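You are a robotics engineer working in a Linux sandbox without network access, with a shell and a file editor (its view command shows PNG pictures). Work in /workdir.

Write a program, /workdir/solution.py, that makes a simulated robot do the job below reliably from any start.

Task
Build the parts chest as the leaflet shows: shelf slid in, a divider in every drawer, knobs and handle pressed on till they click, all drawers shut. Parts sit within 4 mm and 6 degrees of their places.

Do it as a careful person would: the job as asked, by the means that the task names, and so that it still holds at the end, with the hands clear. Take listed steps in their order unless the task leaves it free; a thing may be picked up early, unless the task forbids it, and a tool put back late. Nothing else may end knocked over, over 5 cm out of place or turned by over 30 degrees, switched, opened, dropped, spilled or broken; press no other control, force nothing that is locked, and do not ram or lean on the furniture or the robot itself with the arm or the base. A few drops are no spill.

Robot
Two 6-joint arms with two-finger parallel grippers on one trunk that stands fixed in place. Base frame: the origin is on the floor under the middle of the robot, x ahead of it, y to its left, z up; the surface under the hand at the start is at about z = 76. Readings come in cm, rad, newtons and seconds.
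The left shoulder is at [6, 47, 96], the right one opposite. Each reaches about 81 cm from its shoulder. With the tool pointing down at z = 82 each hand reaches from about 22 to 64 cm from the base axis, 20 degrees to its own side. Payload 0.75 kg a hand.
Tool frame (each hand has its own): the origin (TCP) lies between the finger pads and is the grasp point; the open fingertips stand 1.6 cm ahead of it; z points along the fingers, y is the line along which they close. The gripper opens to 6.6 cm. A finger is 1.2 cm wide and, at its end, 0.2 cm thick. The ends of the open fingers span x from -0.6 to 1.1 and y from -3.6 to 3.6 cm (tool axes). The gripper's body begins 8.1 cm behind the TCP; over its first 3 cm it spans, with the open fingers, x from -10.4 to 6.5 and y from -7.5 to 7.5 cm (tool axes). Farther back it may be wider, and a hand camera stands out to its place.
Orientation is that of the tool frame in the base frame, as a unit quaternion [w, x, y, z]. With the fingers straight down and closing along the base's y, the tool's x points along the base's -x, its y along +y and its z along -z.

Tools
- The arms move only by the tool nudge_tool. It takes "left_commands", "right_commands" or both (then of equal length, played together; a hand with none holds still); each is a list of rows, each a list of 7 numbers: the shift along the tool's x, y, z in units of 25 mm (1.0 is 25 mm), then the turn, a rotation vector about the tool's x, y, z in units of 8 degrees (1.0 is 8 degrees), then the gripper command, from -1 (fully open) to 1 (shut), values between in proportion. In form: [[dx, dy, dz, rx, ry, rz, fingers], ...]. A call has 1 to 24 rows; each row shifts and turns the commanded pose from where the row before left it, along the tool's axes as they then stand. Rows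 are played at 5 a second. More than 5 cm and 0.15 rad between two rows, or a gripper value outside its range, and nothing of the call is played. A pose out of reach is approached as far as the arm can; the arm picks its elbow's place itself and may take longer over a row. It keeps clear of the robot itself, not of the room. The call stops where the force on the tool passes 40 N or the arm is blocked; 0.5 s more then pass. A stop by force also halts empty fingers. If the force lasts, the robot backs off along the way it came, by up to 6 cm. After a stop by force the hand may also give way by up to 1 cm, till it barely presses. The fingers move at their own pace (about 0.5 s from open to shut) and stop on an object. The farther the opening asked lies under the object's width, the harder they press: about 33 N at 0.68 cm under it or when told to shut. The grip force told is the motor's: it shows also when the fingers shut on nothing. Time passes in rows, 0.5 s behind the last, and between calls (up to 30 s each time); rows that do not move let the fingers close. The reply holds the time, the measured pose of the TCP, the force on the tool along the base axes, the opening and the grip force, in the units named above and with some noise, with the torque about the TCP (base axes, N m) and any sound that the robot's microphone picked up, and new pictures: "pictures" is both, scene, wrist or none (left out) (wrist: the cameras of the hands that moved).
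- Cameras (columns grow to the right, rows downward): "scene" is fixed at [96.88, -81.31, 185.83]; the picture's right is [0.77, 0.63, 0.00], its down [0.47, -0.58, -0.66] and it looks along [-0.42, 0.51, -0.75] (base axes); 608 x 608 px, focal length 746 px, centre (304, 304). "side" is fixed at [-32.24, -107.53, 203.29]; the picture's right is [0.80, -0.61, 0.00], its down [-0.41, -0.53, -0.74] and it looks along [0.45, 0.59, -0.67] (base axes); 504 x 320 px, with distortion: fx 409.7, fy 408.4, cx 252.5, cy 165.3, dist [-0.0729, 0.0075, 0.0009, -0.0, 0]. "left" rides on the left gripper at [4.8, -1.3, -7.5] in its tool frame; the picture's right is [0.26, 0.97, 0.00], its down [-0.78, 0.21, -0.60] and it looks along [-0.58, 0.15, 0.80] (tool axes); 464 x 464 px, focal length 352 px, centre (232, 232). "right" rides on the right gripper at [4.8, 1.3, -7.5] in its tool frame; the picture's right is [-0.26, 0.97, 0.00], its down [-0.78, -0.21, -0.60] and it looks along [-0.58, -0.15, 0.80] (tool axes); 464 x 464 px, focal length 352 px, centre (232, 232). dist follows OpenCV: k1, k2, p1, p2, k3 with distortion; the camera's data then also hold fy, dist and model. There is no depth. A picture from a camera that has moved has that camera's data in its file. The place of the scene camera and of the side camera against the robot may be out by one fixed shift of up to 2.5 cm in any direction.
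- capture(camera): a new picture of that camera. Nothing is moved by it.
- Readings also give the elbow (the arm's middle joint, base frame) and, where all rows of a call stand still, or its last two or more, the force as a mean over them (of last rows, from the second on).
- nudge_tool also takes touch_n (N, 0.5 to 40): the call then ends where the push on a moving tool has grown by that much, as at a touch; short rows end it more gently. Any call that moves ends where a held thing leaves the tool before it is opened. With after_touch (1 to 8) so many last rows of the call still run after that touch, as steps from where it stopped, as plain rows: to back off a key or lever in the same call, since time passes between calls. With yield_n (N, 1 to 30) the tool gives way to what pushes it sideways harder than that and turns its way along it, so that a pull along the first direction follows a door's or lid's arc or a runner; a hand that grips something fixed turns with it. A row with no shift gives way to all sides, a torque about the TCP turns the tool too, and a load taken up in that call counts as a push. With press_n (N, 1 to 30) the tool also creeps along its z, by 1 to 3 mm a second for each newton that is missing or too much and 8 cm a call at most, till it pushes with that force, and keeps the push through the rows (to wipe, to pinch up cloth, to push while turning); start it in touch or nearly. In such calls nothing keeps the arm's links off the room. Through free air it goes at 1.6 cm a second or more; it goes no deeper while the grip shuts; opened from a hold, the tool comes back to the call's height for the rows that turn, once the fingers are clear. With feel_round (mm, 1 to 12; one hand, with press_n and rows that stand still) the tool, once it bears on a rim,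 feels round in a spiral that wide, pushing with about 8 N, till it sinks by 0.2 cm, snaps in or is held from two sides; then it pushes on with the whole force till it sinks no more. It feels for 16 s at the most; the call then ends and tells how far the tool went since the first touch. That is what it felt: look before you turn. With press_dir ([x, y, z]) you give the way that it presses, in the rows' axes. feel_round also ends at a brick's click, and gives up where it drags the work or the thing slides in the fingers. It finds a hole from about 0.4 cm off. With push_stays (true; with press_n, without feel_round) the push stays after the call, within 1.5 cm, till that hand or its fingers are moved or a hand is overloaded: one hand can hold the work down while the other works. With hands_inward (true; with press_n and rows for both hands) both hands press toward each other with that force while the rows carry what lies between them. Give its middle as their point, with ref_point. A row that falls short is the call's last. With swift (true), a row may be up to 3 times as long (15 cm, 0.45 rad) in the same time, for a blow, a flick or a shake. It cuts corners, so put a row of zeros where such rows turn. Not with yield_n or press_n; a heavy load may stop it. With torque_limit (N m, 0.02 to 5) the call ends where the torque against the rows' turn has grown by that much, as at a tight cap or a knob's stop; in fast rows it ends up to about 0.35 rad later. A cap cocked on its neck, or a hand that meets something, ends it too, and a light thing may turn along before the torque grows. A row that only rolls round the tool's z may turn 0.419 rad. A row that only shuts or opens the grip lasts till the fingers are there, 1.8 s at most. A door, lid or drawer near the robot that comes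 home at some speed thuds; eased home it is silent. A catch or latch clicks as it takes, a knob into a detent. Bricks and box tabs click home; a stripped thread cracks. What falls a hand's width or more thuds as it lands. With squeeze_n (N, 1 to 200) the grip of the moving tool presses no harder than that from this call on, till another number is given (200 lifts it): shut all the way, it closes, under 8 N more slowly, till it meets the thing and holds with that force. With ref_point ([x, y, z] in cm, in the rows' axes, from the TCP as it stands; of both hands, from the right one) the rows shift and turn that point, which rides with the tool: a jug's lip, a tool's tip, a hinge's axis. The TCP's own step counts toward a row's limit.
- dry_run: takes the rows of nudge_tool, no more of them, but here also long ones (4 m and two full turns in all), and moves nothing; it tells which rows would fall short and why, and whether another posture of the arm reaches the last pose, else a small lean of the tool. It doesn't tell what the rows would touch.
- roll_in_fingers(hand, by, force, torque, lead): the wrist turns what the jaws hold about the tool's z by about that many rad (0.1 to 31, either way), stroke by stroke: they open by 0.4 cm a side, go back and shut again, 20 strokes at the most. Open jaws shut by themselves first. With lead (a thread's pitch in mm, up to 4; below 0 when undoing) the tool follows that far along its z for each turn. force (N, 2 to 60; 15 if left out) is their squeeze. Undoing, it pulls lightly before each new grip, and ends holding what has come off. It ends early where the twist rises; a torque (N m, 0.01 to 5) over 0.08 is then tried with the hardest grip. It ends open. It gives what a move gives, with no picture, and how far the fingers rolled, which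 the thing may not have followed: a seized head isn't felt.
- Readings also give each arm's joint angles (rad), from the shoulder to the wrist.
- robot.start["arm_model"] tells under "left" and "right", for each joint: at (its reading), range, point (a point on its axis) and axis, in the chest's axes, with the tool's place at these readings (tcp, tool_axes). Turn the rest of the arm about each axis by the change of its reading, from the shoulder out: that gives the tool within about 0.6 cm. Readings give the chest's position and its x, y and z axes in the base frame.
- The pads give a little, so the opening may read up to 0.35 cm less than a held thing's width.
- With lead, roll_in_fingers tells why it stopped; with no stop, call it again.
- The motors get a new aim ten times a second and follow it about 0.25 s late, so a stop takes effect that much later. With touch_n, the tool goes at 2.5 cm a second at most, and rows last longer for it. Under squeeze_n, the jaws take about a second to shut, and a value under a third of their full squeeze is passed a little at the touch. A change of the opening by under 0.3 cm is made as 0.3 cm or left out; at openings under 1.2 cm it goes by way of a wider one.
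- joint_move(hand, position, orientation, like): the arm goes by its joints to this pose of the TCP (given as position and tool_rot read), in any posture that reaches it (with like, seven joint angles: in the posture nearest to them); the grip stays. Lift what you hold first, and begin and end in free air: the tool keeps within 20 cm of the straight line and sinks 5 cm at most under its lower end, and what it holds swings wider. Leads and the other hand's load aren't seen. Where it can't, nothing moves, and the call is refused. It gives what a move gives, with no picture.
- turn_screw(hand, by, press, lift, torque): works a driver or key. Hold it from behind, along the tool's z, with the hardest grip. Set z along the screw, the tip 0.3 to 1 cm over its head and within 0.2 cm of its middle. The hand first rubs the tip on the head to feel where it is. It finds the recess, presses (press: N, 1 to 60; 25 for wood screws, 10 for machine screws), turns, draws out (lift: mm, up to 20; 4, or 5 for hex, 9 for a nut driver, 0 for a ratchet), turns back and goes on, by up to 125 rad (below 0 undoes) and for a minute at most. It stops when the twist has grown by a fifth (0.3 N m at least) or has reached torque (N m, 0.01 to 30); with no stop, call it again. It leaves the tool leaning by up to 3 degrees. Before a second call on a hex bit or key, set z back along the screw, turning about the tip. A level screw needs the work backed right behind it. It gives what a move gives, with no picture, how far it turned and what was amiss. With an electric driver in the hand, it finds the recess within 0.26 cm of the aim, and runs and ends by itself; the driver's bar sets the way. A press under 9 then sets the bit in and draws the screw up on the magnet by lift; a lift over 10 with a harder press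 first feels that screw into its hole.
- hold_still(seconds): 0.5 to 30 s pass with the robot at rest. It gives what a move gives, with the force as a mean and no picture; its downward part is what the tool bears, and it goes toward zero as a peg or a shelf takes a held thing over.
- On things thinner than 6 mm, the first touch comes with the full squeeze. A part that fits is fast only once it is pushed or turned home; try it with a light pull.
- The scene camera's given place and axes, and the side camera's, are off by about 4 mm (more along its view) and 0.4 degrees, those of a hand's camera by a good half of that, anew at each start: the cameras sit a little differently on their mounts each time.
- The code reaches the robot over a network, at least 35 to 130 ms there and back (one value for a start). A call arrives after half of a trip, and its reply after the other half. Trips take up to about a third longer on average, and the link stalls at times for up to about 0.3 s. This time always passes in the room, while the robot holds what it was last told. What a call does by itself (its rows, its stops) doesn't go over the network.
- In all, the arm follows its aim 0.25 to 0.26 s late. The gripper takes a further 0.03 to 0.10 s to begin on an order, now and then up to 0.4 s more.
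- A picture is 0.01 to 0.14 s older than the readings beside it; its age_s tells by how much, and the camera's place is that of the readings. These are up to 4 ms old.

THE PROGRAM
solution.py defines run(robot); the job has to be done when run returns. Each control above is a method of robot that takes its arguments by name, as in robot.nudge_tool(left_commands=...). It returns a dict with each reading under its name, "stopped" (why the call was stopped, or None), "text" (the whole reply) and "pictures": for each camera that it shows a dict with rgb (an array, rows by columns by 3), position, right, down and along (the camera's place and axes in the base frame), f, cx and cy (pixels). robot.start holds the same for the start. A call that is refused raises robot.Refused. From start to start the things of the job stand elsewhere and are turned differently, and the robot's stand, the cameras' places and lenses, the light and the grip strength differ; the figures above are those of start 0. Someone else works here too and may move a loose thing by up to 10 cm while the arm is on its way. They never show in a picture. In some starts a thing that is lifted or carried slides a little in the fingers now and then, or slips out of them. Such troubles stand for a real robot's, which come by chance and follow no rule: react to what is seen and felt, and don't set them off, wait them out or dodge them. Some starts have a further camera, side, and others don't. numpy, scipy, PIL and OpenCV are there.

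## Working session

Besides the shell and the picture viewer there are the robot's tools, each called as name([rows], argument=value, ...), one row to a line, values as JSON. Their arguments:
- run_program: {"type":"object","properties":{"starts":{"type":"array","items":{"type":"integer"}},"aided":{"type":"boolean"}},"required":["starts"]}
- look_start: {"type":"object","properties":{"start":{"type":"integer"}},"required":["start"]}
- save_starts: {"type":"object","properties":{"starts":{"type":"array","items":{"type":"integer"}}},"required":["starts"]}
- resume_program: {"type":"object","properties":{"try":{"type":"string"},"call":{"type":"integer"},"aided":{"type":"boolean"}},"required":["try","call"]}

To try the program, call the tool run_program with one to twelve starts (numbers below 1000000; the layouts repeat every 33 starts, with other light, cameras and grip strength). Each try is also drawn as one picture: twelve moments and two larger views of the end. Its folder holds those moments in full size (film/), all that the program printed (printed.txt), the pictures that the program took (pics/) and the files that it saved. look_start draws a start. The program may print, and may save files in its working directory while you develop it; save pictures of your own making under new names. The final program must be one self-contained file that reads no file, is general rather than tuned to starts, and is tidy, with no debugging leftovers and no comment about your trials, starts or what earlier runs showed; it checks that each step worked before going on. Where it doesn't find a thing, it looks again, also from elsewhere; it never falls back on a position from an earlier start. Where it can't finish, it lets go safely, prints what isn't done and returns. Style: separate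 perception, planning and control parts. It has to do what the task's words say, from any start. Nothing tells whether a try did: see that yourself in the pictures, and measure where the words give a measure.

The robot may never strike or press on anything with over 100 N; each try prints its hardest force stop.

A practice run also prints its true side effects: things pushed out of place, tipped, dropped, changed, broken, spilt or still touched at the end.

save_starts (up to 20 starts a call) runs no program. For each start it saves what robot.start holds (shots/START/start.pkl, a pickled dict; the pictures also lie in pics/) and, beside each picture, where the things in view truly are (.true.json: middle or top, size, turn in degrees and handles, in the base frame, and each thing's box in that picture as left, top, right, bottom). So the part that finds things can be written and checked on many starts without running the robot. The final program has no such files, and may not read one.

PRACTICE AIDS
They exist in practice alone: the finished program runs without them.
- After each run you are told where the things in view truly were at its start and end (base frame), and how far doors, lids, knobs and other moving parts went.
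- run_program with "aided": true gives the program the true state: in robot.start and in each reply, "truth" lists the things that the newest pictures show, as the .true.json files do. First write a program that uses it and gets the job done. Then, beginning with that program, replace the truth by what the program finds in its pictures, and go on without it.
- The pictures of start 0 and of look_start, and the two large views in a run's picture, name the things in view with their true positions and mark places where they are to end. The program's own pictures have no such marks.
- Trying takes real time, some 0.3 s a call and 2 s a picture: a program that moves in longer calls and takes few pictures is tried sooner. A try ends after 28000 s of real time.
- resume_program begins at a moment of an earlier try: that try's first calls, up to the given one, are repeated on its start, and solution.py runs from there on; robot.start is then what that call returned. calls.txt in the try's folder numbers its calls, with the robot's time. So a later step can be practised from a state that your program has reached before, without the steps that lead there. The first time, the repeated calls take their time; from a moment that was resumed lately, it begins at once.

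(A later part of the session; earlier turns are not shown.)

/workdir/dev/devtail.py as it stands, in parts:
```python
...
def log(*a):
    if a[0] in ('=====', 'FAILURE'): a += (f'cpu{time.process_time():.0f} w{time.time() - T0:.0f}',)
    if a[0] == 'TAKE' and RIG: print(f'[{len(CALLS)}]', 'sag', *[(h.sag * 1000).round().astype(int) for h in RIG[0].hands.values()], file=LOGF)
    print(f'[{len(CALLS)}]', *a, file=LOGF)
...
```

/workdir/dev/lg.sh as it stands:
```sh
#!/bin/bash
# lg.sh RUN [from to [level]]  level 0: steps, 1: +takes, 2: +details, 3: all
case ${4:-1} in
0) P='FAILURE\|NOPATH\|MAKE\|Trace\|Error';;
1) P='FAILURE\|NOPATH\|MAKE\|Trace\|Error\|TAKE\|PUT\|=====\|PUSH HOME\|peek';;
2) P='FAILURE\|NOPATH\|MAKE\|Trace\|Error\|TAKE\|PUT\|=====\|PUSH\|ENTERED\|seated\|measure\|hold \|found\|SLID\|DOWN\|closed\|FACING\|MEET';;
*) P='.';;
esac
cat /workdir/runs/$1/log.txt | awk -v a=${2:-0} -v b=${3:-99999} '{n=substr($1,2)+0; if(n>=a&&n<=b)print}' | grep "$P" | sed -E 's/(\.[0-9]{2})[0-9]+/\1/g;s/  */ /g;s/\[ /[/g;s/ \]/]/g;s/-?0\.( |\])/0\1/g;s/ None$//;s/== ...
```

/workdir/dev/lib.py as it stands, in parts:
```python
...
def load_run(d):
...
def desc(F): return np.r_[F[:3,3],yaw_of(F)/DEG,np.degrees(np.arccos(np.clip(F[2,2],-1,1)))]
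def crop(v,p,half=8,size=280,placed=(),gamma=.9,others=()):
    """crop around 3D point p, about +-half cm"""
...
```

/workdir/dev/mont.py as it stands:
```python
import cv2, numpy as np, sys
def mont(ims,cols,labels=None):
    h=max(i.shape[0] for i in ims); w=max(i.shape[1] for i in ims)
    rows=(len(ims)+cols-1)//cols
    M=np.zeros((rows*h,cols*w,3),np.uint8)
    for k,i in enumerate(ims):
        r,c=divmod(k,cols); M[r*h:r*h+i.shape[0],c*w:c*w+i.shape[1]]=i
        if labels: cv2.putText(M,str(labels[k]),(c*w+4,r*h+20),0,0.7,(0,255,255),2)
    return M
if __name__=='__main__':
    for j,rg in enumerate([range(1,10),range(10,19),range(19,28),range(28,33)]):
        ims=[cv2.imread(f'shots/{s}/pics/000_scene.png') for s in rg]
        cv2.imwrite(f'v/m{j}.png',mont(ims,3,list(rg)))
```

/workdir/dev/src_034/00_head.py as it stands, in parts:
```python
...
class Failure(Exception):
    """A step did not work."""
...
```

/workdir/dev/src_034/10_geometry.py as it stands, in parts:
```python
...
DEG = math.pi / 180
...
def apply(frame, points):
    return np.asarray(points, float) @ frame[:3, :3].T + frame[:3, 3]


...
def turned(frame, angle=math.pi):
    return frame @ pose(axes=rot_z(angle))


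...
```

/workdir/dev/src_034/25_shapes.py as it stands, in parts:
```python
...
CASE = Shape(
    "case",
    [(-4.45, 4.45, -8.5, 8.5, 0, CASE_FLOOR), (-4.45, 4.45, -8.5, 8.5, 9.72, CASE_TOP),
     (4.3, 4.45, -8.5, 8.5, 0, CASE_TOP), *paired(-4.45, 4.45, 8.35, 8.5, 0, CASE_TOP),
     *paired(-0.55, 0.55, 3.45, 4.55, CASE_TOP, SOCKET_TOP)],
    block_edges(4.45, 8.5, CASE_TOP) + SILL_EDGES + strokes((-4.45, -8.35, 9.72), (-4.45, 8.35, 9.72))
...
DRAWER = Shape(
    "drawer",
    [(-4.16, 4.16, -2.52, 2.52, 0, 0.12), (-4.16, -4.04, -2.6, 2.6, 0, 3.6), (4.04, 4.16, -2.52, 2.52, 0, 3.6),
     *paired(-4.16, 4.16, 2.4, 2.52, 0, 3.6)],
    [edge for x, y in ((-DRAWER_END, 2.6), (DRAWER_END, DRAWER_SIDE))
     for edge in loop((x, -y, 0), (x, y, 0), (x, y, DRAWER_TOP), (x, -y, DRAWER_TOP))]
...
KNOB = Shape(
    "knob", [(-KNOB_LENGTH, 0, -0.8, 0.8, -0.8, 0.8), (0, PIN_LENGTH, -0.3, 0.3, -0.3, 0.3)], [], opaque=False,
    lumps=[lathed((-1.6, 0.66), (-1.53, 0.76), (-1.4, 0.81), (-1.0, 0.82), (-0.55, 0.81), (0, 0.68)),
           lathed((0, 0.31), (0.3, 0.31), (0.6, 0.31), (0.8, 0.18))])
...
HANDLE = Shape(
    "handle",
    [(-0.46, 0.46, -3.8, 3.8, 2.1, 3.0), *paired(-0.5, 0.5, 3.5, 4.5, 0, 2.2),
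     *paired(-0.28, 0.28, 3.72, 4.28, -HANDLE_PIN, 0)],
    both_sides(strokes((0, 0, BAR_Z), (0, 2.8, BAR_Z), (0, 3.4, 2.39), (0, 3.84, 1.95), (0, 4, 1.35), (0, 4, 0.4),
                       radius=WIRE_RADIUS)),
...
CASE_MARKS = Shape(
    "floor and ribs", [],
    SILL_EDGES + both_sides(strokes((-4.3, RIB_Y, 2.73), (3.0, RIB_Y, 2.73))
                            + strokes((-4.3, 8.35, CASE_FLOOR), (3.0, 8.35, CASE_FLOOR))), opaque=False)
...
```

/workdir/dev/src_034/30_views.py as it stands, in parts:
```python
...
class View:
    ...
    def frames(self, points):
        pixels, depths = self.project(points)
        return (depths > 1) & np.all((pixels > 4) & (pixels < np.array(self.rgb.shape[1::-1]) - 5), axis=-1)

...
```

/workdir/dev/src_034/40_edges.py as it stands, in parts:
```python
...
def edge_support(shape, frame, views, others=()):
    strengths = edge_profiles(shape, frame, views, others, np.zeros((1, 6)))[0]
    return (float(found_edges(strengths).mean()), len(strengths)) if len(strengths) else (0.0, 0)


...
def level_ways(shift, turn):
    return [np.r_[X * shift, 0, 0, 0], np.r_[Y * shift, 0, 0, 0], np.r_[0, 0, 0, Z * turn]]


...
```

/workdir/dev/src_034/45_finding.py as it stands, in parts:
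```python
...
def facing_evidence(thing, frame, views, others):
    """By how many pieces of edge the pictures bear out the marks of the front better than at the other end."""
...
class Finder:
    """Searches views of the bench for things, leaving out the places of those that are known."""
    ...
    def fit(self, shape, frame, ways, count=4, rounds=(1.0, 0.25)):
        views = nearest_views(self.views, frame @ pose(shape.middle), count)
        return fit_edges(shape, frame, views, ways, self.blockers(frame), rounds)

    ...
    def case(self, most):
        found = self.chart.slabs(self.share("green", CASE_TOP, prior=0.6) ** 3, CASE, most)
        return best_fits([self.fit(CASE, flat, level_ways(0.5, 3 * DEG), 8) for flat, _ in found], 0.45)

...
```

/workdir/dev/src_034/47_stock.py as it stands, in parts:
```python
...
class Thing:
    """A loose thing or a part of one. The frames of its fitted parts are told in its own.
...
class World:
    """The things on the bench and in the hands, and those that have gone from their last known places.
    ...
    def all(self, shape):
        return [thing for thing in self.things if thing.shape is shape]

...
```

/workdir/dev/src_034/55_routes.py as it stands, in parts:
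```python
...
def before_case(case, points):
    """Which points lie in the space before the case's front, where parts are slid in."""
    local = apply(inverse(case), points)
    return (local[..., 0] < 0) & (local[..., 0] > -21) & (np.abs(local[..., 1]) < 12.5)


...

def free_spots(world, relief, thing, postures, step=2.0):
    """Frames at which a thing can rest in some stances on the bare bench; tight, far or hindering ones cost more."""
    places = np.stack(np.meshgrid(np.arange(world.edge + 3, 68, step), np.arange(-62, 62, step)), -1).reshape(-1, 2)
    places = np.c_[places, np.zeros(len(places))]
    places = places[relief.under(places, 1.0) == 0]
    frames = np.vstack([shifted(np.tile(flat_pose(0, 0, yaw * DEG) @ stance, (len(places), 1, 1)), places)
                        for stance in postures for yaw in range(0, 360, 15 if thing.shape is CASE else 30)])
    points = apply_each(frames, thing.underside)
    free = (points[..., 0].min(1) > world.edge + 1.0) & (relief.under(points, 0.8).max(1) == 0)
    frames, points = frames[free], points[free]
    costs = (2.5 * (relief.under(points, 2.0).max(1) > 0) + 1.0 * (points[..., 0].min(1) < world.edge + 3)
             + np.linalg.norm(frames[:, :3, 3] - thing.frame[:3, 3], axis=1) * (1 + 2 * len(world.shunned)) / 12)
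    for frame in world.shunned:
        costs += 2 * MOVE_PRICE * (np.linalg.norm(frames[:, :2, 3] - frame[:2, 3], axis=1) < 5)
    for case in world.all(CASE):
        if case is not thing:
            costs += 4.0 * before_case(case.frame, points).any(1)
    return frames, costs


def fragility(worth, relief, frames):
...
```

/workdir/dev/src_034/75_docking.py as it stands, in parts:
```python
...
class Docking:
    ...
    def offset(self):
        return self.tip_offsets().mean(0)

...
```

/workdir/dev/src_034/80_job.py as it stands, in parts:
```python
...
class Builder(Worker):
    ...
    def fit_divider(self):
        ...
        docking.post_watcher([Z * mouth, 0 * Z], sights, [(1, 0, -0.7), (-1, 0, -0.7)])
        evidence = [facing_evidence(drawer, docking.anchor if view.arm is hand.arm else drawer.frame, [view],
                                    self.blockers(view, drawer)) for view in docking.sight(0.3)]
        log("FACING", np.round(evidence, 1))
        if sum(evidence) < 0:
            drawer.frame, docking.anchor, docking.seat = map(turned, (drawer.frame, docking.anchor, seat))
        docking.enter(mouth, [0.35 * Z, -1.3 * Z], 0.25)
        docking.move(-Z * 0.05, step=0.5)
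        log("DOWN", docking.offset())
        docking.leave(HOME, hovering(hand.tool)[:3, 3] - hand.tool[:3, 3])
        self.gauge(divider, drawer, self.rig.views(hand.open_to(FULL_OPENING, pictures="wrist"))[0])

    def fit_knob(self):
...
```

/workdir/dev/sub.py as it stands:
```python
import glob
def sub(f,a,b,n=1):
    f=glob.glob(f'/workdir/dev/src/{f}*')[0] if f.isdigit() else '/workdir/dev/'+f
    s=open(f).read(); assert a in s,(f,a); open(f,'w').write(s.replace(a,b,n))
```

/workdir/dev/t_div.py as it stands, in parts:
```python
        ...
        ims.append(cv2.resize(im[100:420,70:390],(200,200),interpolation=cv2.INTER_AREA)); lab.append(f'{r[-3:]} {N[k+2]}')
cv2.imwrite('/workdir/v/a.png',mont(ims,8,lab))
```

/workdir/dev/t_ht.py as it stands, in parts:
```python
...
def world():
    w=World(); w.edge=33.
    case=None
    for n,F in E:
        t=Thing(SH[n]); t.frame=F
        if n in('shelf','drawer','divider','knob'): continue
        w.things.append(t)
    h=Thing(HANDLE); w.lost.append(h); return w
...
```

```bash
cd /workdir/dev; cat > ed.py <<'E'
from sub import sub
sub('80', '''        log("DOWN", docking.offset())
''', '''        log("DOWN", docking.offset())
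        if docking.offset()[2] > 1.1:
            raise Failure("the divider sticks in the drawer")
''')
sub('55', '''def free_spots(world, relief, thing, postures, step=2.0):''', '''def drawers_passed(world, start, places):
    """How many open drawers lie under the straight way from a place to each of some others."""
    ways = np.linspace(start[:2], places[:, :2], 12)
    return sum(np.linalg.norm(ways - drawer.frame[:2, 3], axis=2).min(0) < 4.5 for drawer in world.all(DRAWER))


def free_spots(world, relief, thing, postures, step=2.0):''')
sub('55', '''            costs += 4.0 * before_case(case.frame, points).any(1)
''', '''            costs += 4.0 * before_case(case.frame, points).any(1)
    if thing.shape in (KNOB, HANDLE):
        costs += 5.0 * drawers_passed(world, thing.frame[:3, 3], frames[:, :3, 3])
''')
E
python3 ed.py; cat simall.sh; timeout 560 ./simall.sh 0:16 16:33 2>&1 | cut -c1-110 | tail -36
```

```text
#!/bin/bash
# simall.sh RANGE1 RANGE2
timeout 1500 python3 sim.py ${1:-0:16} a > /tmp/s0 2>&1 &
timeout 1500 python3 sim.py ${2:-16:33} b > /tmp/s1 2>&1; wait
cat /tmp/s0 /tmp/s1 | sed "s/no way to bring the/NB/g;s/ where it is needed//g;s/>make_room//g;s/'//g" | cut -c1-210
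```

```bash
cd /workdir/dev; for s in 413 415 417 420 421 422 423; do echo == $s; W=230 ./lg.sh 035_start$s 0 99999 0 | grep -v MAKE | sed 's/ cpu.*//;s/; the commanded pose is now the measured one//'; done
```

```text
== 413
45 FAILURE the case is not where it was fit_shelf>shift>carry>put>measure
129 FAILURE the case is not seen where it was fit_shelf>slide_in>enter>attempts>sight>vet
188 FAILURE the shelf is not where it was fit_shelf>fetch>take>close_on>measure
1551 FAILURE the left hand cannot reach [43.2 -7. 84.4] fit_drawer>slide_in>enter>attempts>move>bear>rows_along>joints_for
== 415
61 FAILURE the shelf has slid in the fingers fit_shelf>fetch>take>check_hold
174 FAILURE stopped in row 3 (right hand): the held thing left the tool fit_divider>shift>make_room>shift>carry>take>steer>move>follow>follow>run
== 417
1240 FAILURE the knob does not go in fit_knob>attempts
== 420
319 FAILURE the drawer is not where it was fit_divider>shift>carry>take>close_on>measure
== 421
931 FAILURE the knob does not go in fit_knob>attempts
== 422
837 FAILURE the knob is not where it was fit_knob>shift>carry>take>close_on>measure
== 423
656 FAILURE stopped in row 5 (left hand): the held thing left the tool fit_knob>travel_and_look>travel>go>follow>follow>run
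993 FAILURE stopped in row 1 (left hand): the held thing left the tool fit_knob>travel_and_look>travel>go>follow>follow>run
1536 FAILURE stopped in row 4 (left hand): the held thing left the tool fit_handle>fetch>shift>carry>put>travel_and_look>travel>go>follow>follow>run
```

```bash
cd /workdir/dev; pgrep -fa sim.py; cat /tmp/s0 /tmp/s1 | cut -c1-100 | tail -34; W=120 ./lg.sh 035_start413 20 200 2 | sed 's/ cpu.*//' | grep -v "found \(div\|knob\|long\|rack\|short\|rest\|leaf\|drawer\)" | head -44
```

```text
20395 timeout 1500 python3 sim.py 0:16 a
20396 timeout 1500 python3 sim.py 16:33 b
0 cas2 she1 dra38 div6 kno7 han2 90s 897 ok room5 way0 lifts 2,2 H[8, 15, 8, 2, 11] E[0, 0]  
1 she1 dra26 div6 kno9 cas1 han1 48s 746 ok room1 way0 lifts 2 H[7, 3, 19, 0, 3] E[0, 0]  
2 she1 dra24 div6 kno10 cas2 han1 51s 767 ok room1 way0 lifts 2,2 H[3, 5, 21, 0, 1] E[0, 1]  
3 dra26 cas3 kno10 she1 div6 han1 64s 778 ok room0 way2 lifts 2,2,2 H[1, 8, 9, 10, 4] E[0, 0]  
4 han2 cas2 she1 dra24 div6 kno9 58s 751 ok room1 way0 lifts 2,2 H[0, 6, 10, 10, 4] E[0, 0]  
5 she1 dra24 div6 kno10 cas1 han1 48s 739 ok room0 way0 lifts 2 H[7, 4, 14, 0, 5] E[0, 0]  
6 cas3 kno8 she1 div6 dra23 han1 49s 728 ok room0 way1 lifts 6,2,2 H[2, 5, 15, 0, 7] E[0, 1]  
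7 she1 dra24 div6 kno10 cas1 han1 40s 732 ok room0 way0 lifts 2 H[9, 4, 14, 0, 3] E[1, 1]  
8 dra33 cas3 she1 div6 kno11 han1 77s 898 ok room1 way3 lifts 2,2,2 H[5, 11, 12, 0, 11] E[0, 1]  
16 cas2 she2 kno9 dra24 div6 han1 73s 767 ok room1 way0 lifts 2,2 H[2, 16, 7, 0, 5] E[0, 0]  
17 kno11 cas4 she1 dra26 div6 han1 66s 820 ok room3 way1 lifts 2,4,2,2 H[8, 3, 17, 0, 4] E[0, 1]  
18 kno12 cas4 she1 dra24 div6 han1 128s 809 ok room4 way0 lifts 6,4,2,2 H[0, 11, 6, 0, 13] E[0, 0]  
19 cas2 she1 han2 dra24 div6 kno8 57s 745 ok room1 way0 lifts 2,2 H[0, 6, 9, 10, 5] E[0, 1]  
20 cas3 she1 dra25 div6 kno8 han2 60s 772 ok room2 way1 lifts 2,2,2 H[9, 1, 15, 0, 6] E[6, 6]  
21 kno11 cas3 she1 dra36 div6 han1 71s 930 ok room2 way1 lifts 2,2,2 H[4, 12, 12, 0, 14] E[0, 3]  
22 dra25 cas3 she1 div6 kno7 han2 55s 763 ok room1 way1 lifts 2,2,2 H[6, 9, 9, 0, 7] E[6, 6]  
23 cas3 she1 dra24 div6 kno8 han1 53s 745 ok room0 way0 lifts 2,2,2 H[10, 1, 10, 6, 3] E[0, 0]  
20 found case [53.35 -6.16 76. -170.7 0]
20 found shelf [67.56 -31.14 76.76 -17.27 8.12]
20 found handle [36.66 -30.33 76.62 -17.82 93.5]
22 = fitting a shelf
22 TAKE case right [0 4. 10.19] 135.0 35 0.0 [53.35 -6.16 76. -170.7 0]
23 measure case [53.4 -6.19 75.99 -170.75 0.13] [-0.05 0.04 -0.01 -0.13 -0.02 -0.05] 0.88 37
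27 measure case [53.37 -6.19 75.99 -170.7 0.11] [0.04 0 -0.01 -0.09 -0.07 0.05] 0.91 35
33 closed 1.36
37 PUT case [52.25 -10 76. -30 0]
45 measure case [52.07 -10.4 76.27 -28.42 0.1] [0.03 -0.65 0.27 0.1 0 1.64] 0.5 36
45 FAILURE the case is not where it was fit_shelf>shift>carry>put>measure
68 found case [51. -9.74 76. 129.31 0] [-1.23 -0.61 0 0 0 159.37]
70 = fitting a shelf
70 TAKE case right [0 -4. 10.07] 315.0 20 0.0 [51. -9.74 76. 129.31 0]
71 measure case [51.1 -9.47 76.01 130.83 0.03] [0.14 -0.25 0.01 -0.01 -0.03 1.52] 0.64 38
73 measure case [50.99 -9.53 76.25 129.92 0.31] [0.03 0.12 0.25 -0.08 0.29 -0.9] 0.78 42
81 closed 1.4
84 PUT case [50.25 -8. 76. 0 0]
93 measure case [50.75 -7.79 76. -4.37 0.14] [0.21 0.08 0 0.09 0.11 -4.12] 0.57 43
93 TAKE shelf right [-2.7 -2.79 0.59] 0 40 0 [67.56 -31.13 76.76 -17.23 8.12]
97 measure shelf [67.45 -31.12 76.94 -16.75 9.85] [-0.14 -0.03 0.16 0.2 1.86 0.55] 0.91 59
101 measure shelf [67.45 -31.09 76.93 -16.84 9.93] [0 0.02 0 -0.03 0.08 -0.08] 0.96 52
103 closed 0.12
106 hold shelf [0.07 -0.02 -0.01 -0.47 0.5 0.17] 0.84 29 1
127 ENTERED 0.07 of 0.9 [-0.32 0.25]
129 FAILURE the case is not seen where it was fit_shelf>slide_in>enter>attempts>sight>vet
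131 PUT shelf [48.25 -56. 76. 60 0]
138 hold shelf [-0.26 0.16 0.39 -0.07 -2.8 -0.27] 0.88 22 1
142 measure shelf [49.36 -55.54 75.89 61.42 0.96] [0.85 -0.48 -0.11 -0.41 -0.87 1.48] 0.95 57
163 found case [50.83 -8.35 76. -165.17 0] [-0.97 -0.7 0.01 0.11 -0.1 -157.68]
165 = fitting a shelf
165 TAKE case right [0 4. 10.19] 112.5 35 0.0 [50.83 -8.35 76. -165.17 0]
166 measure case [50.86 -8.4 76. -165.23 0.16] [-0.02 0.07 0 -0.16 -0.01 -0.06] 0.92 30
169 measure case [50.83 -8.4 76.01 -164.98 0.11] [0.03 -0.02 0.01 -0.1 -0.05 0.25] 0.86 29
174 closed 1.29
177 PUT case [54.25 -8. 76. -30 0]
186 measure case [54.29 -8.06 76.04 -29.99 0.07] [-0.06 -0.17 0.04 -0.03 0.06 0.09] 0.9 30
186 TAKE shelf right [-2.7 -2.79 0.48] 0 25 0 [49.27 -55.49 75.89 62.04 0.96]
188 measure shelf [49.26 -54.96 75.88 62.97 2.11] [0.46 0.25 -0.02 1.74 -0.8 0.94] 0.44 48
188 FAILURE the shelf is not where it was fit_shelf>fetch>take>close_on>measure
```

```bash
cd /workdir/dev; grep -n "CASE_MARKS" -A6 src/25* | head -24; cat > t_f413.py <<'E'
from lib import *
D,arms,V=load_run('/workdir/runs/035_start413')
W=[v for v in V['tour'] if abs(v.call-68)<8]; print(len(W),{v.call for v in W})
f=Finder(W,World()); F=f.case(1)[0]; t=Thing(CASE); print(desc(F))
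E=[facing_evidence(t,F,[v],[]) for v in W]; print(np.round(E,1),sum(E))
for G in (F,turned(F)): print(f.fit(CASE,G,level_ways(.2,2*DEG),8)[1:], edge_support(CASE_MARKS,G,W,[(CASE,G)]))
k=np.argsort(-np.abs(E))[:4]
cv2.imwrite('/workdir/v/a.png',mont([crop(W[i],apply(F,CASE.middle),13,300,[(CASE_MARKS,G)],.7,[(CASE,G)]) for G in (F,turned(F)) for i in k],4,[f'{E[i]:.0f}' for i in k]*2))
E
python3 t_f413.py
```

```text
169:CASE_MARKS = Shape(
170-    "floor and ribs", [],
171-    SILL_EDGES + both_sides(strokes((-4.3, RIB_Y, 2.73), (3.0, RIB_Y, 2.73))
172-                            + strokes((-4.3, 8.35, CASE_FLOOR), (3.0, 8.35, CASE_FLOOR))), opaque=False)
173-DRAWER_MARKS = Shape(
174-    "hole and groove", [],
175-    circle(HOLE, 0.38, Y, Z, 10)
24 {68}
[ 51.    -9.74  76.   -50.69   0.  ]
[-10.8 -13.8   0.  -20.9   0.    0.    0.    0.    0.  -23.1   0.   13.9 -11.   27.  -12.5   0.    0.    0.  -13.5   0.5   0.    0.    0.    0. ] -64.16621239483358
(0.5502868294715881, 704) (0.32516953349113464, 305)
(0.619701623916626, 675) (0.34109944105148315, 130)
```

View /workdir/v/a.png

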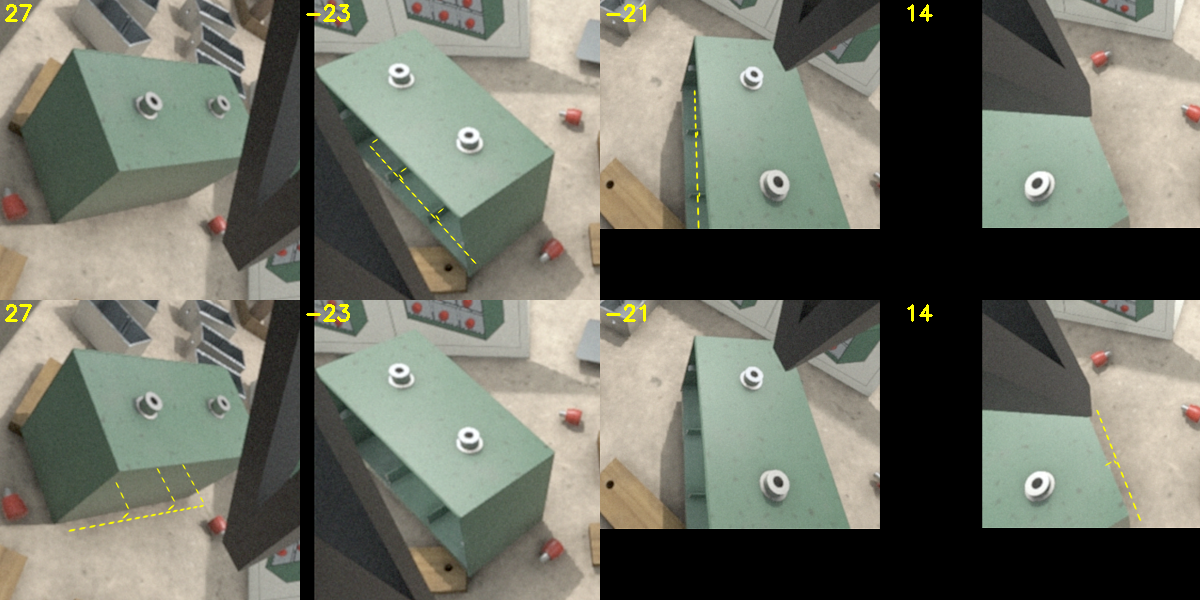

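```bash
pgrep -fa sim.py; cat /tmp/s0 /tmp/s1 | tail -50; cd /workdir/dev; diff -r src src_034; wc -l src/*
```

```text
20395 timeout 1500 python3 sim.py 0:16 a
20396 timeout 1500 python3 sim.py 16:33 b
0 cas2 she1 dra38 div6 kno7 han2 90s 897 ok room5 way0 lifts 2,2 H[8, 15, 8, 2, 11] E[0, 0]  
1 she1 dra26 div6 kno9 cas1 han1 48s 746 ok room1 way0 lifts 2 H[7, 3, 19, 0, 3] E[0, 0]  
2 she1 dra24 div6 kno10 cas2 han1 51s 767 ok room1 way0 lifts 2,2 H[3, 5, 21, 0, 1] E[0, 1]  
3 dra26 cas3 kno10 she1 div6 han1 64s 778 ok room0 way2 lifts 2,2,2 H[1, 8, 9, 10, 4] E[0, 0]  
4 han2 cas2 she1 dra24 div6 kno9 58s 751 ok room1 way0 lifts 2,2 H[0, 6, 10, 10, 4] E[0, 0]  
5 she1 dra24 div6 kno10 cas1 han1 48s 739 ok room0 way0 lifts 2 H[7, 4, 14, 0, 5] E[0, 0]  
6 cas3 kno8 she1 div6 dra23 han1 49s 728 ok room0 way1 lifts 6,2,2 H[2, 5, 15, 0, 7] E[0, 1]  
7 she1 dra24 div6 kno10 cas1 han1 40s 732 ok room0 way0 lifts 2 H[9, 4, 14, 0, 3] E[1, 1]  
8 dra33 cas3 she1 div6 kno11 han1 77s 898 ok room1 way3 lifts 2,2,2 H[5, 11, 12, 0, 11] E[0, 1]  
9 han2 cas3 she1 dra23 div6 kno10 68s 772 ok room2 way0 lifts 2,2,2 H[6, 8, 12, 0, 3] E[0, 0]  
10 cas3 she1 dra24 div6 kno9 han2 53s 759 ok room0 way0 lifts 2,2,2 H[1, 11, 7, 8, 3] E[0, 0]  
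11 she1 dra24 div6 kno10 cas1 han1 48s 745 ok room0 way0 lifts 2 H[5, 15, 6, 0, 4] E[0, 0]  
12 she1 han2 dra24 div6 kno9 cas1 51s 739 ok room1 way0 lifts 2 H[5, 6, 15, 0, 4] E[1, 3]  
16 cas2 she2 kno9 dra24 div6 han1 73s 767 ok room1 way0 lifts 2,2 H[2, 16, 7, 0, 5] E[0, 0]  
17 kno11 cas4 she1 dra26 div6 han1 66s 820 ok room3 way1 lifts 2,4,2,2 H[8, 3, 17, 0, 4] E[0, 1]  
18 kno12 cas4 she1 dra24 div6 han1 128s 809 ok room4 way0 lifts 6,4,2,2 H[0, 11, 6, 0, 13] E[0, 0]  
19 cas2 she1 han2 dra24 div6 kno8 57s 745 ok room1 way0 lifts 2,2 H[0, 6, 9, 10, 5] E[0, 1]  
20 cas3 she1 dra25 div6 kno8 han2 60s 772 ok room2 way1 lifts 2,2,2 H[9, 1, 15, 0, 6] E[6, 6]  
21 kno11 cas3 she1 dra36 div6 han1 71s 930 ok room2 way1 lifts 2,2,2 H[4, 12, 12, 0, 14] E[0, 3]  
22 dra25 cas3 she1 div6 kno7 han2 55s 763 ok room1 way1 lifts 2,2,2 H[6, 9, 9, 0, 7] E[6, 6]  
23 cas3 she1 dra24 div6 kno8 han1 53s 745 ok room0 way0 lifts 2,2,2 H[10, 1, 10, 6, 3] E[0, 0]  
24 cas3 she1 div6 dra23 kno9 han1 56s 755 ok room1 way0 lifts 6,2,2 H[5, 2, 18, 0, 4] E[0, 2]  
25 cas3 she1 dra24 div6 kno7 han2 51s 734 ok room0 way0 lifts 2,2,2 H[5, 5, 19, 0, 1] E[0, 1]  
26 cas2 she1 div6 dra23 kno10 han2 47s 774 ok room0 way1 lifts 2,2 H[7, 3, 13, 0, 6] E[0, 6]  
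diff -r src/55_routes.py src_034/55_routes.py
93,98d92
< def drawers_passed(world, start, places):
<     """How many open drawers lie under the straight way from a place to each of some others."""
<     ways = np.linspace(start[:2], places[:, :2], 12)
<     return sum(np.linalg.norm(ways - drawer.frame[:2, 3], axis=2).min(0) < 4.5 for drawer in world.all(DRAWER))
< 
< 
116,117d109
<     if thing.shape in (KNOB, HANDLE):
<         costs += 5.0 * drawers_passed(world, thing.frame[:3, 3], frames[:, :3, 3])
diff -r src/80_job.py src_034/80_job.py
166,167d165
<         if docking.offset()[2] > 1.1:
<             raise Failure("the divider sticks in the drawer")
    23 src/00_head.py
   130 src/10_geometry.py
   136 src/20_kinematics.py
   199 src/25_shapes.py
   194 src/30_views.py
   206 src/40_edges.py
   303 src/45_finding.py
   165 src/47_stock.py
    66 src/48_closeup.py
    77 src/50_relief.py
   107 src/52_grips.py
   283 src/55_routes.py
   223 src/56_paths.py
   155 src/57_fittings.py
   132 src/58_stations.py
   212 src/60_control.py
   357 src/70_skills.py
   182 src/75_docking.py
   291 src/80_job.py
  3441 total
```

```bash
cd /workdir/dev; cat src/45*
```

```text
# ---------------------------------------------------------------------------
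# Perception: finding things by their colour in charts of the bench
# ---------------------------------------------------------------------------

WHOLE_BENCH = np.array([(30.0, -76.0), (86.0, 68.0)])


class Chart:
    """Several views laid over each other on a level grid; columns run along x and rows along y."""

    def __init__(self, views, area=WHOLE_BENCH, cell=0.35):
        self.views, self.corner, self.cell = views, np.array(area[0], float), cell
        self.size = tuple(int(count) for count in (area[1] - self.corner) / cell)
        self.places = self.corner + cell * np.stack(np.meshgrid(*map(np.arange, self.size)), -1)

    def cell_at(self, frame):
        return tuple(np.round((frame[:2, 3] - self.corner) / self.cell).astype(int)[::-1])

    def share(self, stuff, height, prior=0.0):
        """How far the views agree that each cell at a height shows a stuff, and the weight of those views."""
        total, weight = np.zeros((2, *self.size[::-1]), np.float32)
        for view in self.views:
            homography = view.level_homography(self.corner, self.cell, TABLE_Z + height)
            columns, rows = (np.arange(count, dtype=np.float32) for count in self.size)
            depth = (homography[2, 0] * columns + homography[2, 2]).astype(np.float32) \
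                + (homography[2, 1] * rows).astype(np.float32)[:, None]
            usable = view.clear if stuff == "green" else view.clear & (view.stuffs["green"] < 128)
            layers = warp(cv2.merge([view.stuffs[stuff] * usable, usable * 255]), homography, self.size)
            sharpness = np.where(depth > 1, 30 / np.maximum(depth, 18), 0) ** 3 / 255
            total += sharpness * layers[..., 0]
            weight += sharpness * layers[..., 1]
        return (total + 0.15 * prior) / (weight + 0.15), weight

    def covered(self, outline):
        cells = np.round((np.asarray(outline)[:, :2] - self.corner) / self.cell * 16).astype(np.int32)
        return cv2.fillConvexPoly(np.zeros(self.size[::-1], np.uint8), cv2.convexHull(cells), 1, shift=4) > 0

    def stencil(self, rectangles, yaw, radius):
        image = np.zeros((2 * radius + 1,) * 2, np.uint8)
        for x0, x1, y0, y1 in rectangles:
            corners = np.array([(x0, y0), (x1, y0), (x1, y1), (x0, y1)]) @ rot_z(yaw)[:2, :2].T
            cv2.fillConvexPoly(image, np.round((corners / self.cell + radius) * 16).astype(np.int32), 255, shift=4)
        return image.astype(np.float32)

    def matches(self, share, inside, around, yaws, apart, most, least=0.3):
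        """The best poses and scores of a pattern that has the stuff inside and none around it."""
        radius = int(np.max(np.hypot(*np.abs(np.array(around)).reshape(-1, 2, 2).max(2).T)) / self.cell) + 2
        best, turned = np.full(share.shape, -1, np.float32), np.zeros(share.shape)
        for yaw in yaws:
            core = self.stencil(inside, yaw, radius)
            rim = np.maximum(self.stencil(around, yaw, radius) - cv2.dilate(core, None), 0)
            score = cv2.filter2D(share, -1, core / core.sum() - rim / rim.sum(), borderType=cv2.BORDER_CONSTANT)
            turned[score > best] = yaw
            best = np.maximum(best, score)
        found = []
        while len(found) < most and best.max() > least:
            cell = np.unravel_index(best.argmax(), best.shape)
            found.append((flat_pose(*self.places[cell], turned[cell]), float(best[cell])))
            best[np.linalg.norm(self.places - self.places[cell], axis=2) < apart] = -1
        return found

    def slabs(self, share, shape, most, least=0.3, rim=1.2, step=7.5):
        """Poses and scores of patches with a shape's outline."""
        x, y = shape.high[:2] - self.cell / 2
        return self.matches(share, [(-x, x, -y, y)], [(-x - rim, x + rim, -y - rim, y + rim)],
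                            np.arange(-90, 90, step) * DEG, 1.8 * min(x, y), most, least)


def around(frame, reach):
    return frame[:2, 3] + np.array([[-reach], [reach]])


def nearest_views(views, frame, count):
    """The views that show a place, the closest first."""
    showing = [view for view in views if view.shows(frame[:3, 3] + Z)]
    return sorted(showing, key=lambda view: np.linalg.norm(view.camera[:3, 3] - frame[:3, 3]))[:count]


def footprint(shape, frame, margin=0.0):
    bounds = zip(shape.low - margin, shape.high + margin)
    return apply(frame, list(itertools.product(*bounds)))[:, :2]


def facing_evidence(thing, frame, views, others):
    """By how many pieces of edge the pictures bear out the marks of the front better than at the other end."""
    marks, chance = (CASE_MARKS, 0.68) if thing.shape is CASE else (DRAWER_MARKS, 0.4)
    for part in thing.parts(DIVIDER) + thing.parts(KNOB):
        marks = marks.joined(part.shape, part.frame[:3, 3])

    def evidence(candidate):
        support, count = edge_support(marks, candidate, views, thing.placed(candidate) + others)
        return (support - chance) * count
    return evidence(frame) - evidence(turned(frame))


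def best_fits(fits, least, most=1, middle=0 * Z, apart=1.3):
    """The frames of the best supported fits whose middles lie apart."""
    frames = []
    for frame, support, count in sorted(fits, key=lambda fit: 2 / (fit[2] + 1) - fit[1]):
        alone = all(distance(frame @ pose(middle), other @ pose(middle)) > apart for other in frames)
        if support > least and count >= 12 and alone:
            frames.append(frame)
    return frames[:most]


def aim_knob(views, middle):
    """The fit of a knob that lies on its side near a place: the red body, and the way its steel pin points."""
    chart = Chart(views, around(pose(middle), 2.6), 0.1)
    red, steel = (chart.share(stuff, middle[2] - TABLE_Z)[0] for stuff in ("red", "steel"))
    centre = middle[:2]
    for reach in (1.6, 1.2):
        weights = red ** 4 * (np.linalg.norm(chart.places - centre, axis=2) < reach) + 1e-9
        centre = np.tensordot(weights, chart.places, 2) / weights.sum()
    offsets = chart.places - centre
    pin = steel ** 2 * (np.abs(np.linalg.norm(offsets, axis=2) - 1.3) < 0.3)
    bearings = np.arctan2(offsets[..., 1], offsets[..., 0])
    yaws = np.arange(0, 360, 6) * DEG
    scores = np.array([np.sum(pin * np.exp(12 * np.cos(bearings - yaw) - 12)) for yaw in yaws])
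    peaks = np.flatnonzero((scores >= np.roll(scores, 1)) & (scores >= np.roll(scores, -1)))
    fits = [fit_edges(KNOB, flat_pose(*centre, yaws[peak], middle[2]) @ pose(X * KNOB_LENGTH / 2),
                      views[:3], level_ways(0.12, 7 * DEG), count=160)
            for peak in sorted(peaks, key=lambda index: -scores[index])[:3]]
    return max(fits, key=lambda fit: fit[1])


def refit_knob(fit, frame, views, ways, others=()):
    """A poor fit of a knob, or a clearly better one in which it has turned or rolled from its frame."""
    middle = frame @ pose(-X * KNOB_LENGTH / 2)
    starts = [turned(middle, yaw * DEG) @ pose(X * KNOB_LENGTH / 2) for yaw in range(30, 360, 30)]
    starts.append(aim_knob(views, middle[:3, 3])[0])
    best = max((fit_edges(KNOB, start, views, ways, others, count=160) for start in starts), key=lambda other: other[1])
    return best if best[1] > fit[1] + 0.06 else fit


class Finder:
    """Searches views of the bench for things, leaving out the places of those that are known."""

    def __init__(self, views, world):
        self.views, self.world, self.chart = views, world, Chart(views)
        self.workspace = self.chart.places[..., 0] < 75

    @property
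    def known(self):
        return self.world.placed()

    def find(self, shape, most):
        searches = {LEAFLET: self.leaflet, CASE: self.case, DRAWER: self.drawers, SHELF: self.shelf, REST: self.rest,
                    HANDLE: self.handle, KNOB: self.knobs, DIVIDER: self.dividers}
        return searches[shape](most) if shape in searches else self.plank(shape)

    def share(self, stuff, height, without=(), margin=0.8, prior=0.0):
        """A stuff's share in the chart, blank under the leaflet and under known things of some shapes."""
        share = self.chart.share(stuff, height, prior)[0]
        for shape, frame in self.known:
            if shape is LEAFLET:
                share[self.chart.covered(apply(frame, [(x, y, 0) for x in (1, 40) for y in (-24, 24)]))] = 0
            elif shape in without:
                share[self.chart.covered(footprint(shape, frame, margin))] = 0
        return share

    def blockers(self, frame):
        return [entry for entry in self.known if entry[0] in (CASE, DRAWER) and distance(entry[1], frame) > 1.5]

    def fit(self, shape, frame, ways, count=4, rounds=(1.0, 0.25)):
        views = nearest_views(self.views, frame @ pose(shape.middle), count)
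        return fit_edges(shape, frame, views, ways, self.blockers(frame), rounds)

    def faced(self, thing, frame, habit):
        """The frame, turned round if its front shows at the other end; habit favours the way the thing faced."""
        views = self.views if thing.shape is CASE else nearest_views(self.views, frame, 4)
        evidence = facing_evidence(thing, frame, views, self.blockers(frame))
        return frame if evidence + habit * frame[:3, 0] @ thing.frame[:3, 0] > 0 else turned(frame)

    def leaflet(self, most):
        share = (1 - self.share("bench", 0.3, prior=0.3) ** 0.5) * (self.chart.places[..., 0] > self.world.edge + 8)
        yaws = np.arange(-30, 31, 3) * DEG
        found = self.chart.matches(share, [(0, 7, -20.5, 20.5)], [(-4, 7, -25, 25)], yaws, 30, most)
        return [fit_edges(LEAFLET, flat @ pose(axes=rot_y(LEAFLET_LEAN)), self.views, level_ways(0.7, 1.5 * DEG))[0]
                for flat, _ in found]

    def case(self, most):
        found = self.chart.slabs(self.share("green", CASE_TOP, prior=0.6) ** 3, CASE, most)
        return best_fits([self.fit(CASE, flat, level_ways(0.5, 3 * DEG), 8) for flat, _ in found], 0.45)

    def drawers(self, most):
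        """Only if too few show upright are other attitudes tried."""
        def patches(outline):
            share = self.share("steel", outline.high[2], (CASE, DRAWER, SHELF, RACK), 0.3) ** 1.5
            return [flat for flat, _ in self.chart.slabs(share * self.workspace, outline, most + 4, rim=0.9)]

        level, flats = level_ways(0.3, 4 * DEG), patches(DRAWER)
        fits = [self.fit(DRAWER, flat, level) for flat in flats]
        if len(best_fits(fits, 0.85, most)) < most:
            ways = level + tilting_ways(0.15, 4 * DEG)
            others = [self.fit(DRAWER, flat @ slant, ways, rounds=(1.0, 0.5, 0.2))
                      for flat, fit in zip(flats, fits) if 0.35 < fit[1] < 0.85 for slant in SLANTS]
            others += [self.fit(DRAWER, flat @ frame, level, rounds=(1.5, 0.6, 0.2))
                       for frame, outline in TUMBLES for flat in patches(outline)[:most + 1]]
            log("drawers", [(desc(f), round(s, 2), c) for f, s, c in sorted(fits + others, key=lambda fit: -fit[1])[:4]])
            fits += [(frame, support - 0.05, count) for frame, support, count in others]
        return [self.way_up(frame) for frame in best_fits(fits, 0.66, most, DRAWER.middle, 3.3)]

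    def way_up(self, drawer):
        """The frame of a level drawer, turned over if nothing but a plain bottom shows within its outline."""
        views = nearest_views(self.views, drawer @ pose(DRAWER.middle), 4)
        plain = np.median([stray_edges(DRAWER, drawer, view) for view in views]) < 0.05
        return drawer @ UPSIDE_DOWN if plain and drawer[2, 2] > UPRIGHT else drawer

    def shelf(self, most):
        """The shelf may lie on the bench, on its rest or aslant with one edge on each."""
        ways = level_ways(0.4, 3 * DEG) + tilting_ways(0.3, 4 * DEG)
        starts = [pose(Z * 0.2), pose(Z * 1.6)]
        starts += [pose(Z * height, rotation(sign * tilt * DEG * axis))
                   for sign in (1, -1) for height, tilt, axis in ((0.9, 11, Y), (1.5, 20, Y), (1.0, 7, X))]
        found = self.chart.slabs(self.share("steel", 1.2, (CASE, DRAWER, RACK)), SHELF, most)
        return best_fits([self.fit(SHELF, flat @ start, ways, rounds=(1.0, 0.5, 0.2))
                          for start in starts for flat, _ in found], 0.55)

    def handle(self, most):
        """The handle lies on its side or stands on its pins."""
        fits, bar, legs = [], [(-0.2, 0.2, -3.2, 3.2)], [(0.5, 2.6, 3.8, 4.2), (0.5, 2.6, -4.2, -3.8)]
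        for stance, bars in ((HANDLE_LYING, bar + legs), (HANDLE_STANDING, bar)):
            share = np.sqrt(self.share("steel", apply(stance, Z * BAR_Z)[2], (CASE, DRAWER, SHELF, RACK), 0.5))
            wide = cv2.morphologyEx(share, cv2.MORPH_OPEN, np.ones((int(2.2 / self.chart.cell),) * 2))
            share[self.chart.places[..., 0] < self.world.edge] = 0
            found = self.chart.matches(np.maximum(share - wide, 0), bars, [(-1.5, bars[-1][1] + 1.5, -5.4, 5.4)],
                                       np.arange(0, 360, 7.5) * DEG, 3, 3, 0.3)
            fits += [self.fit(HANDLE, flat @ stance, level_ways(0.25, 4 * DEG), 6) for flat, _ in found]
        if any(thing.shape is HANDLE for thing in self.world.lost):
            fits += [fit for case in self.world.all(CASE) for fit in self.handles_on(case.frame, bar + legs)]
        log("handles", [(desc(f), round(s, 2), c) for f, s, c in fits if s > 0.6])
        return best_fits([fit for fit in fits if apply(fit[0], Z * BAR_Z)[0] > self.world.edge + 1], 0.68, most)

    def handles_on(self, case, bars):
        """Fits of a handle that stands in the case's sockets or has toppled from them, maybe with a pin on one."""
        share = (1 - self.share("green", CASE_TOP + 0.6, prior=1.0)) * self.chart.covered(footprint(CASE, case, 0.5))
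        found = self.chart.matches(share, bars, [(-1.5, 4.1, -5.4, 5.4)], np.arange(0, 360, 7.5) * DEG, 2, 4, 0.15)
        starts = [flat @ pose(Z * (CASE_TOP + 0.15)) @ HANDLE_LYING for flat, _ in found]
        ways = level_ways(0.25, 4 * DEG) + tilting_ways(0.1, 4 * DEG)
        return [self.fit(HANDLE, start, ways, 6, (1.0, 0.5, 0.2)) for start in starts + [case @ pose(Z * SOCKET_TOP)]]

    def knobs(self, most):
        """A knob lies on the bench or on one of the strips."""
        raised = np.any([np.zeros(self.chart.size[::-1], bool)] + [
            self.chart.covered(footprint(*entry)) for entry in self.known if entry[0] in (LONG_STRIP, SHORT_STRIP)], 0)
        heights = KNOB_RADIUS + raised * LONG_STRIP.high[2]
        share = sum(self.share("red", height, (KNOB,), 0.2) * (heights == height) for height in np.unique(heights))
        found = self.chart.matches(share, [(-0.5, 0.5, -0.5, 0.5)], [(-2.2, 2.2, -2.2, 2.2)], [0.0], 1.6, most, 0.4)
        return [aim_knob(nearest_views(self.views, flat, 4), flat[:3, 3] + Z * heights[self.chart.cell_at(flat)])[0]
                for flat, _ in found]

    def dividers(self, most):
        """The dividers stand in the slots of the rack."""
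        taken = [frame for shape, frame in self.known if shape is DIVIDER]
        slots = [rack @ slot for shape, rack in self.known if shape is RACK for slot in SLOTS]
        return best_fits([self.fit(DIVIDER, slot, level_ways(0.1, 1 * DEG)) for slot in slots
                          if all(distance(slot, frame) > 1.6 for frame in taken)], 0.5, most)

    def woodwork(self):
        share = np.sqrt(self.share("wood", 1.3, (LONG_STRIP, RACK, SHORT_STRIP), 1.2, prior=0.1))
        return share * (self.chart.places[..., 1] < 30)

    def plank(self, shape):
        share = self.woodwork()
        if shape is RACK:
            share = cv2.morphologyEx(share, cv2.MORPH_CLOSE, np.ones((4, 4)))
        found = self.chart.slabs(share, shape, 1, step=4)
        return [self.fit(shape, flat, level_ways(0.3, 2 * DEG))[0] for flat, _ in found]

    def rest(self, most):
        """If the rest does not show, it is under the shelf that lies raised."""
        rails = [(-3.8, 3.8, 4.4, 5.7), (-3.8, 3.8, -5.7, -4.4), (-1, 1, -4.4, 4.4)]
        found = self.chart.matches(self.woodwork(), rails, [(-5, 5, -7, 7)], np.arange(-90, 90, 5) * DEG, 9, most, 0.25)
        hidden = [along_bench(flat_pose(0, 0, 0), shelf.frame) for shelf in self.world.all(SHELF)
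                  if shelf.frame[2, 3] > TABLE_Z + 0.6]
        return [flat for flat, _ in found] or hidden

    def bench_edge(self):
        """The x at which the bench begins."""
        profile = np.percentile(self.chart.share("bench", 0, prior=0.5)[0], 70, axis=0)
        xs = self.chart.places[0, :, 0]
        return float(np.max(xs[(profile < 0.8) & (xs < 44)], initial=xs[0])) + self.chart.cell

    def clutter(self):
        """Places of whatever else stands on the bench; its height is not known. In a glare the bench has no colour."""
        chart = self.chart
        share, weight = chart.share("bench", 1.0, prior=0.5)
        foreign = (share + chart.share("glare", 0.0)[0] < 0.3) & (weight > 0.2)
        foreign &= chart.places[..., 0] > self.world.edge + 8
        for shape, frame in self.known:
            foreign &= ~chart.covered(footprint(shape, frame, 3.5))
            if shape is LEAFLET:
                foreign &= ~chart.covered(apply(frame, [(x, y, 0) for x in (1, 40) for y in (-24, 24)]))
        _, labels, sizes, _ = cv2.connectedComponentsWithStats(foreign.astype(np.uint8))
        return chart.places[foreign & (sizes[labels, cv2.CC_STAT_AREA] * chart.cell ** 2 > 25)]

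    def blind_spots(self):
        """Places beside the case that it hides from all the views."""
        chart = self.chart
        blind = chart.share("red", KNOB_RADIUS)[1] < 0.25
        return np.vstack([np.zeros((0, 2))] + [
            chart.places[blind & chart.covered(footprint(CASE, frame, 9)) & ~chart.covered(footprint(CASE, frame, 1.2))]
            for shape, frame in self.known if shape is CASE])
```

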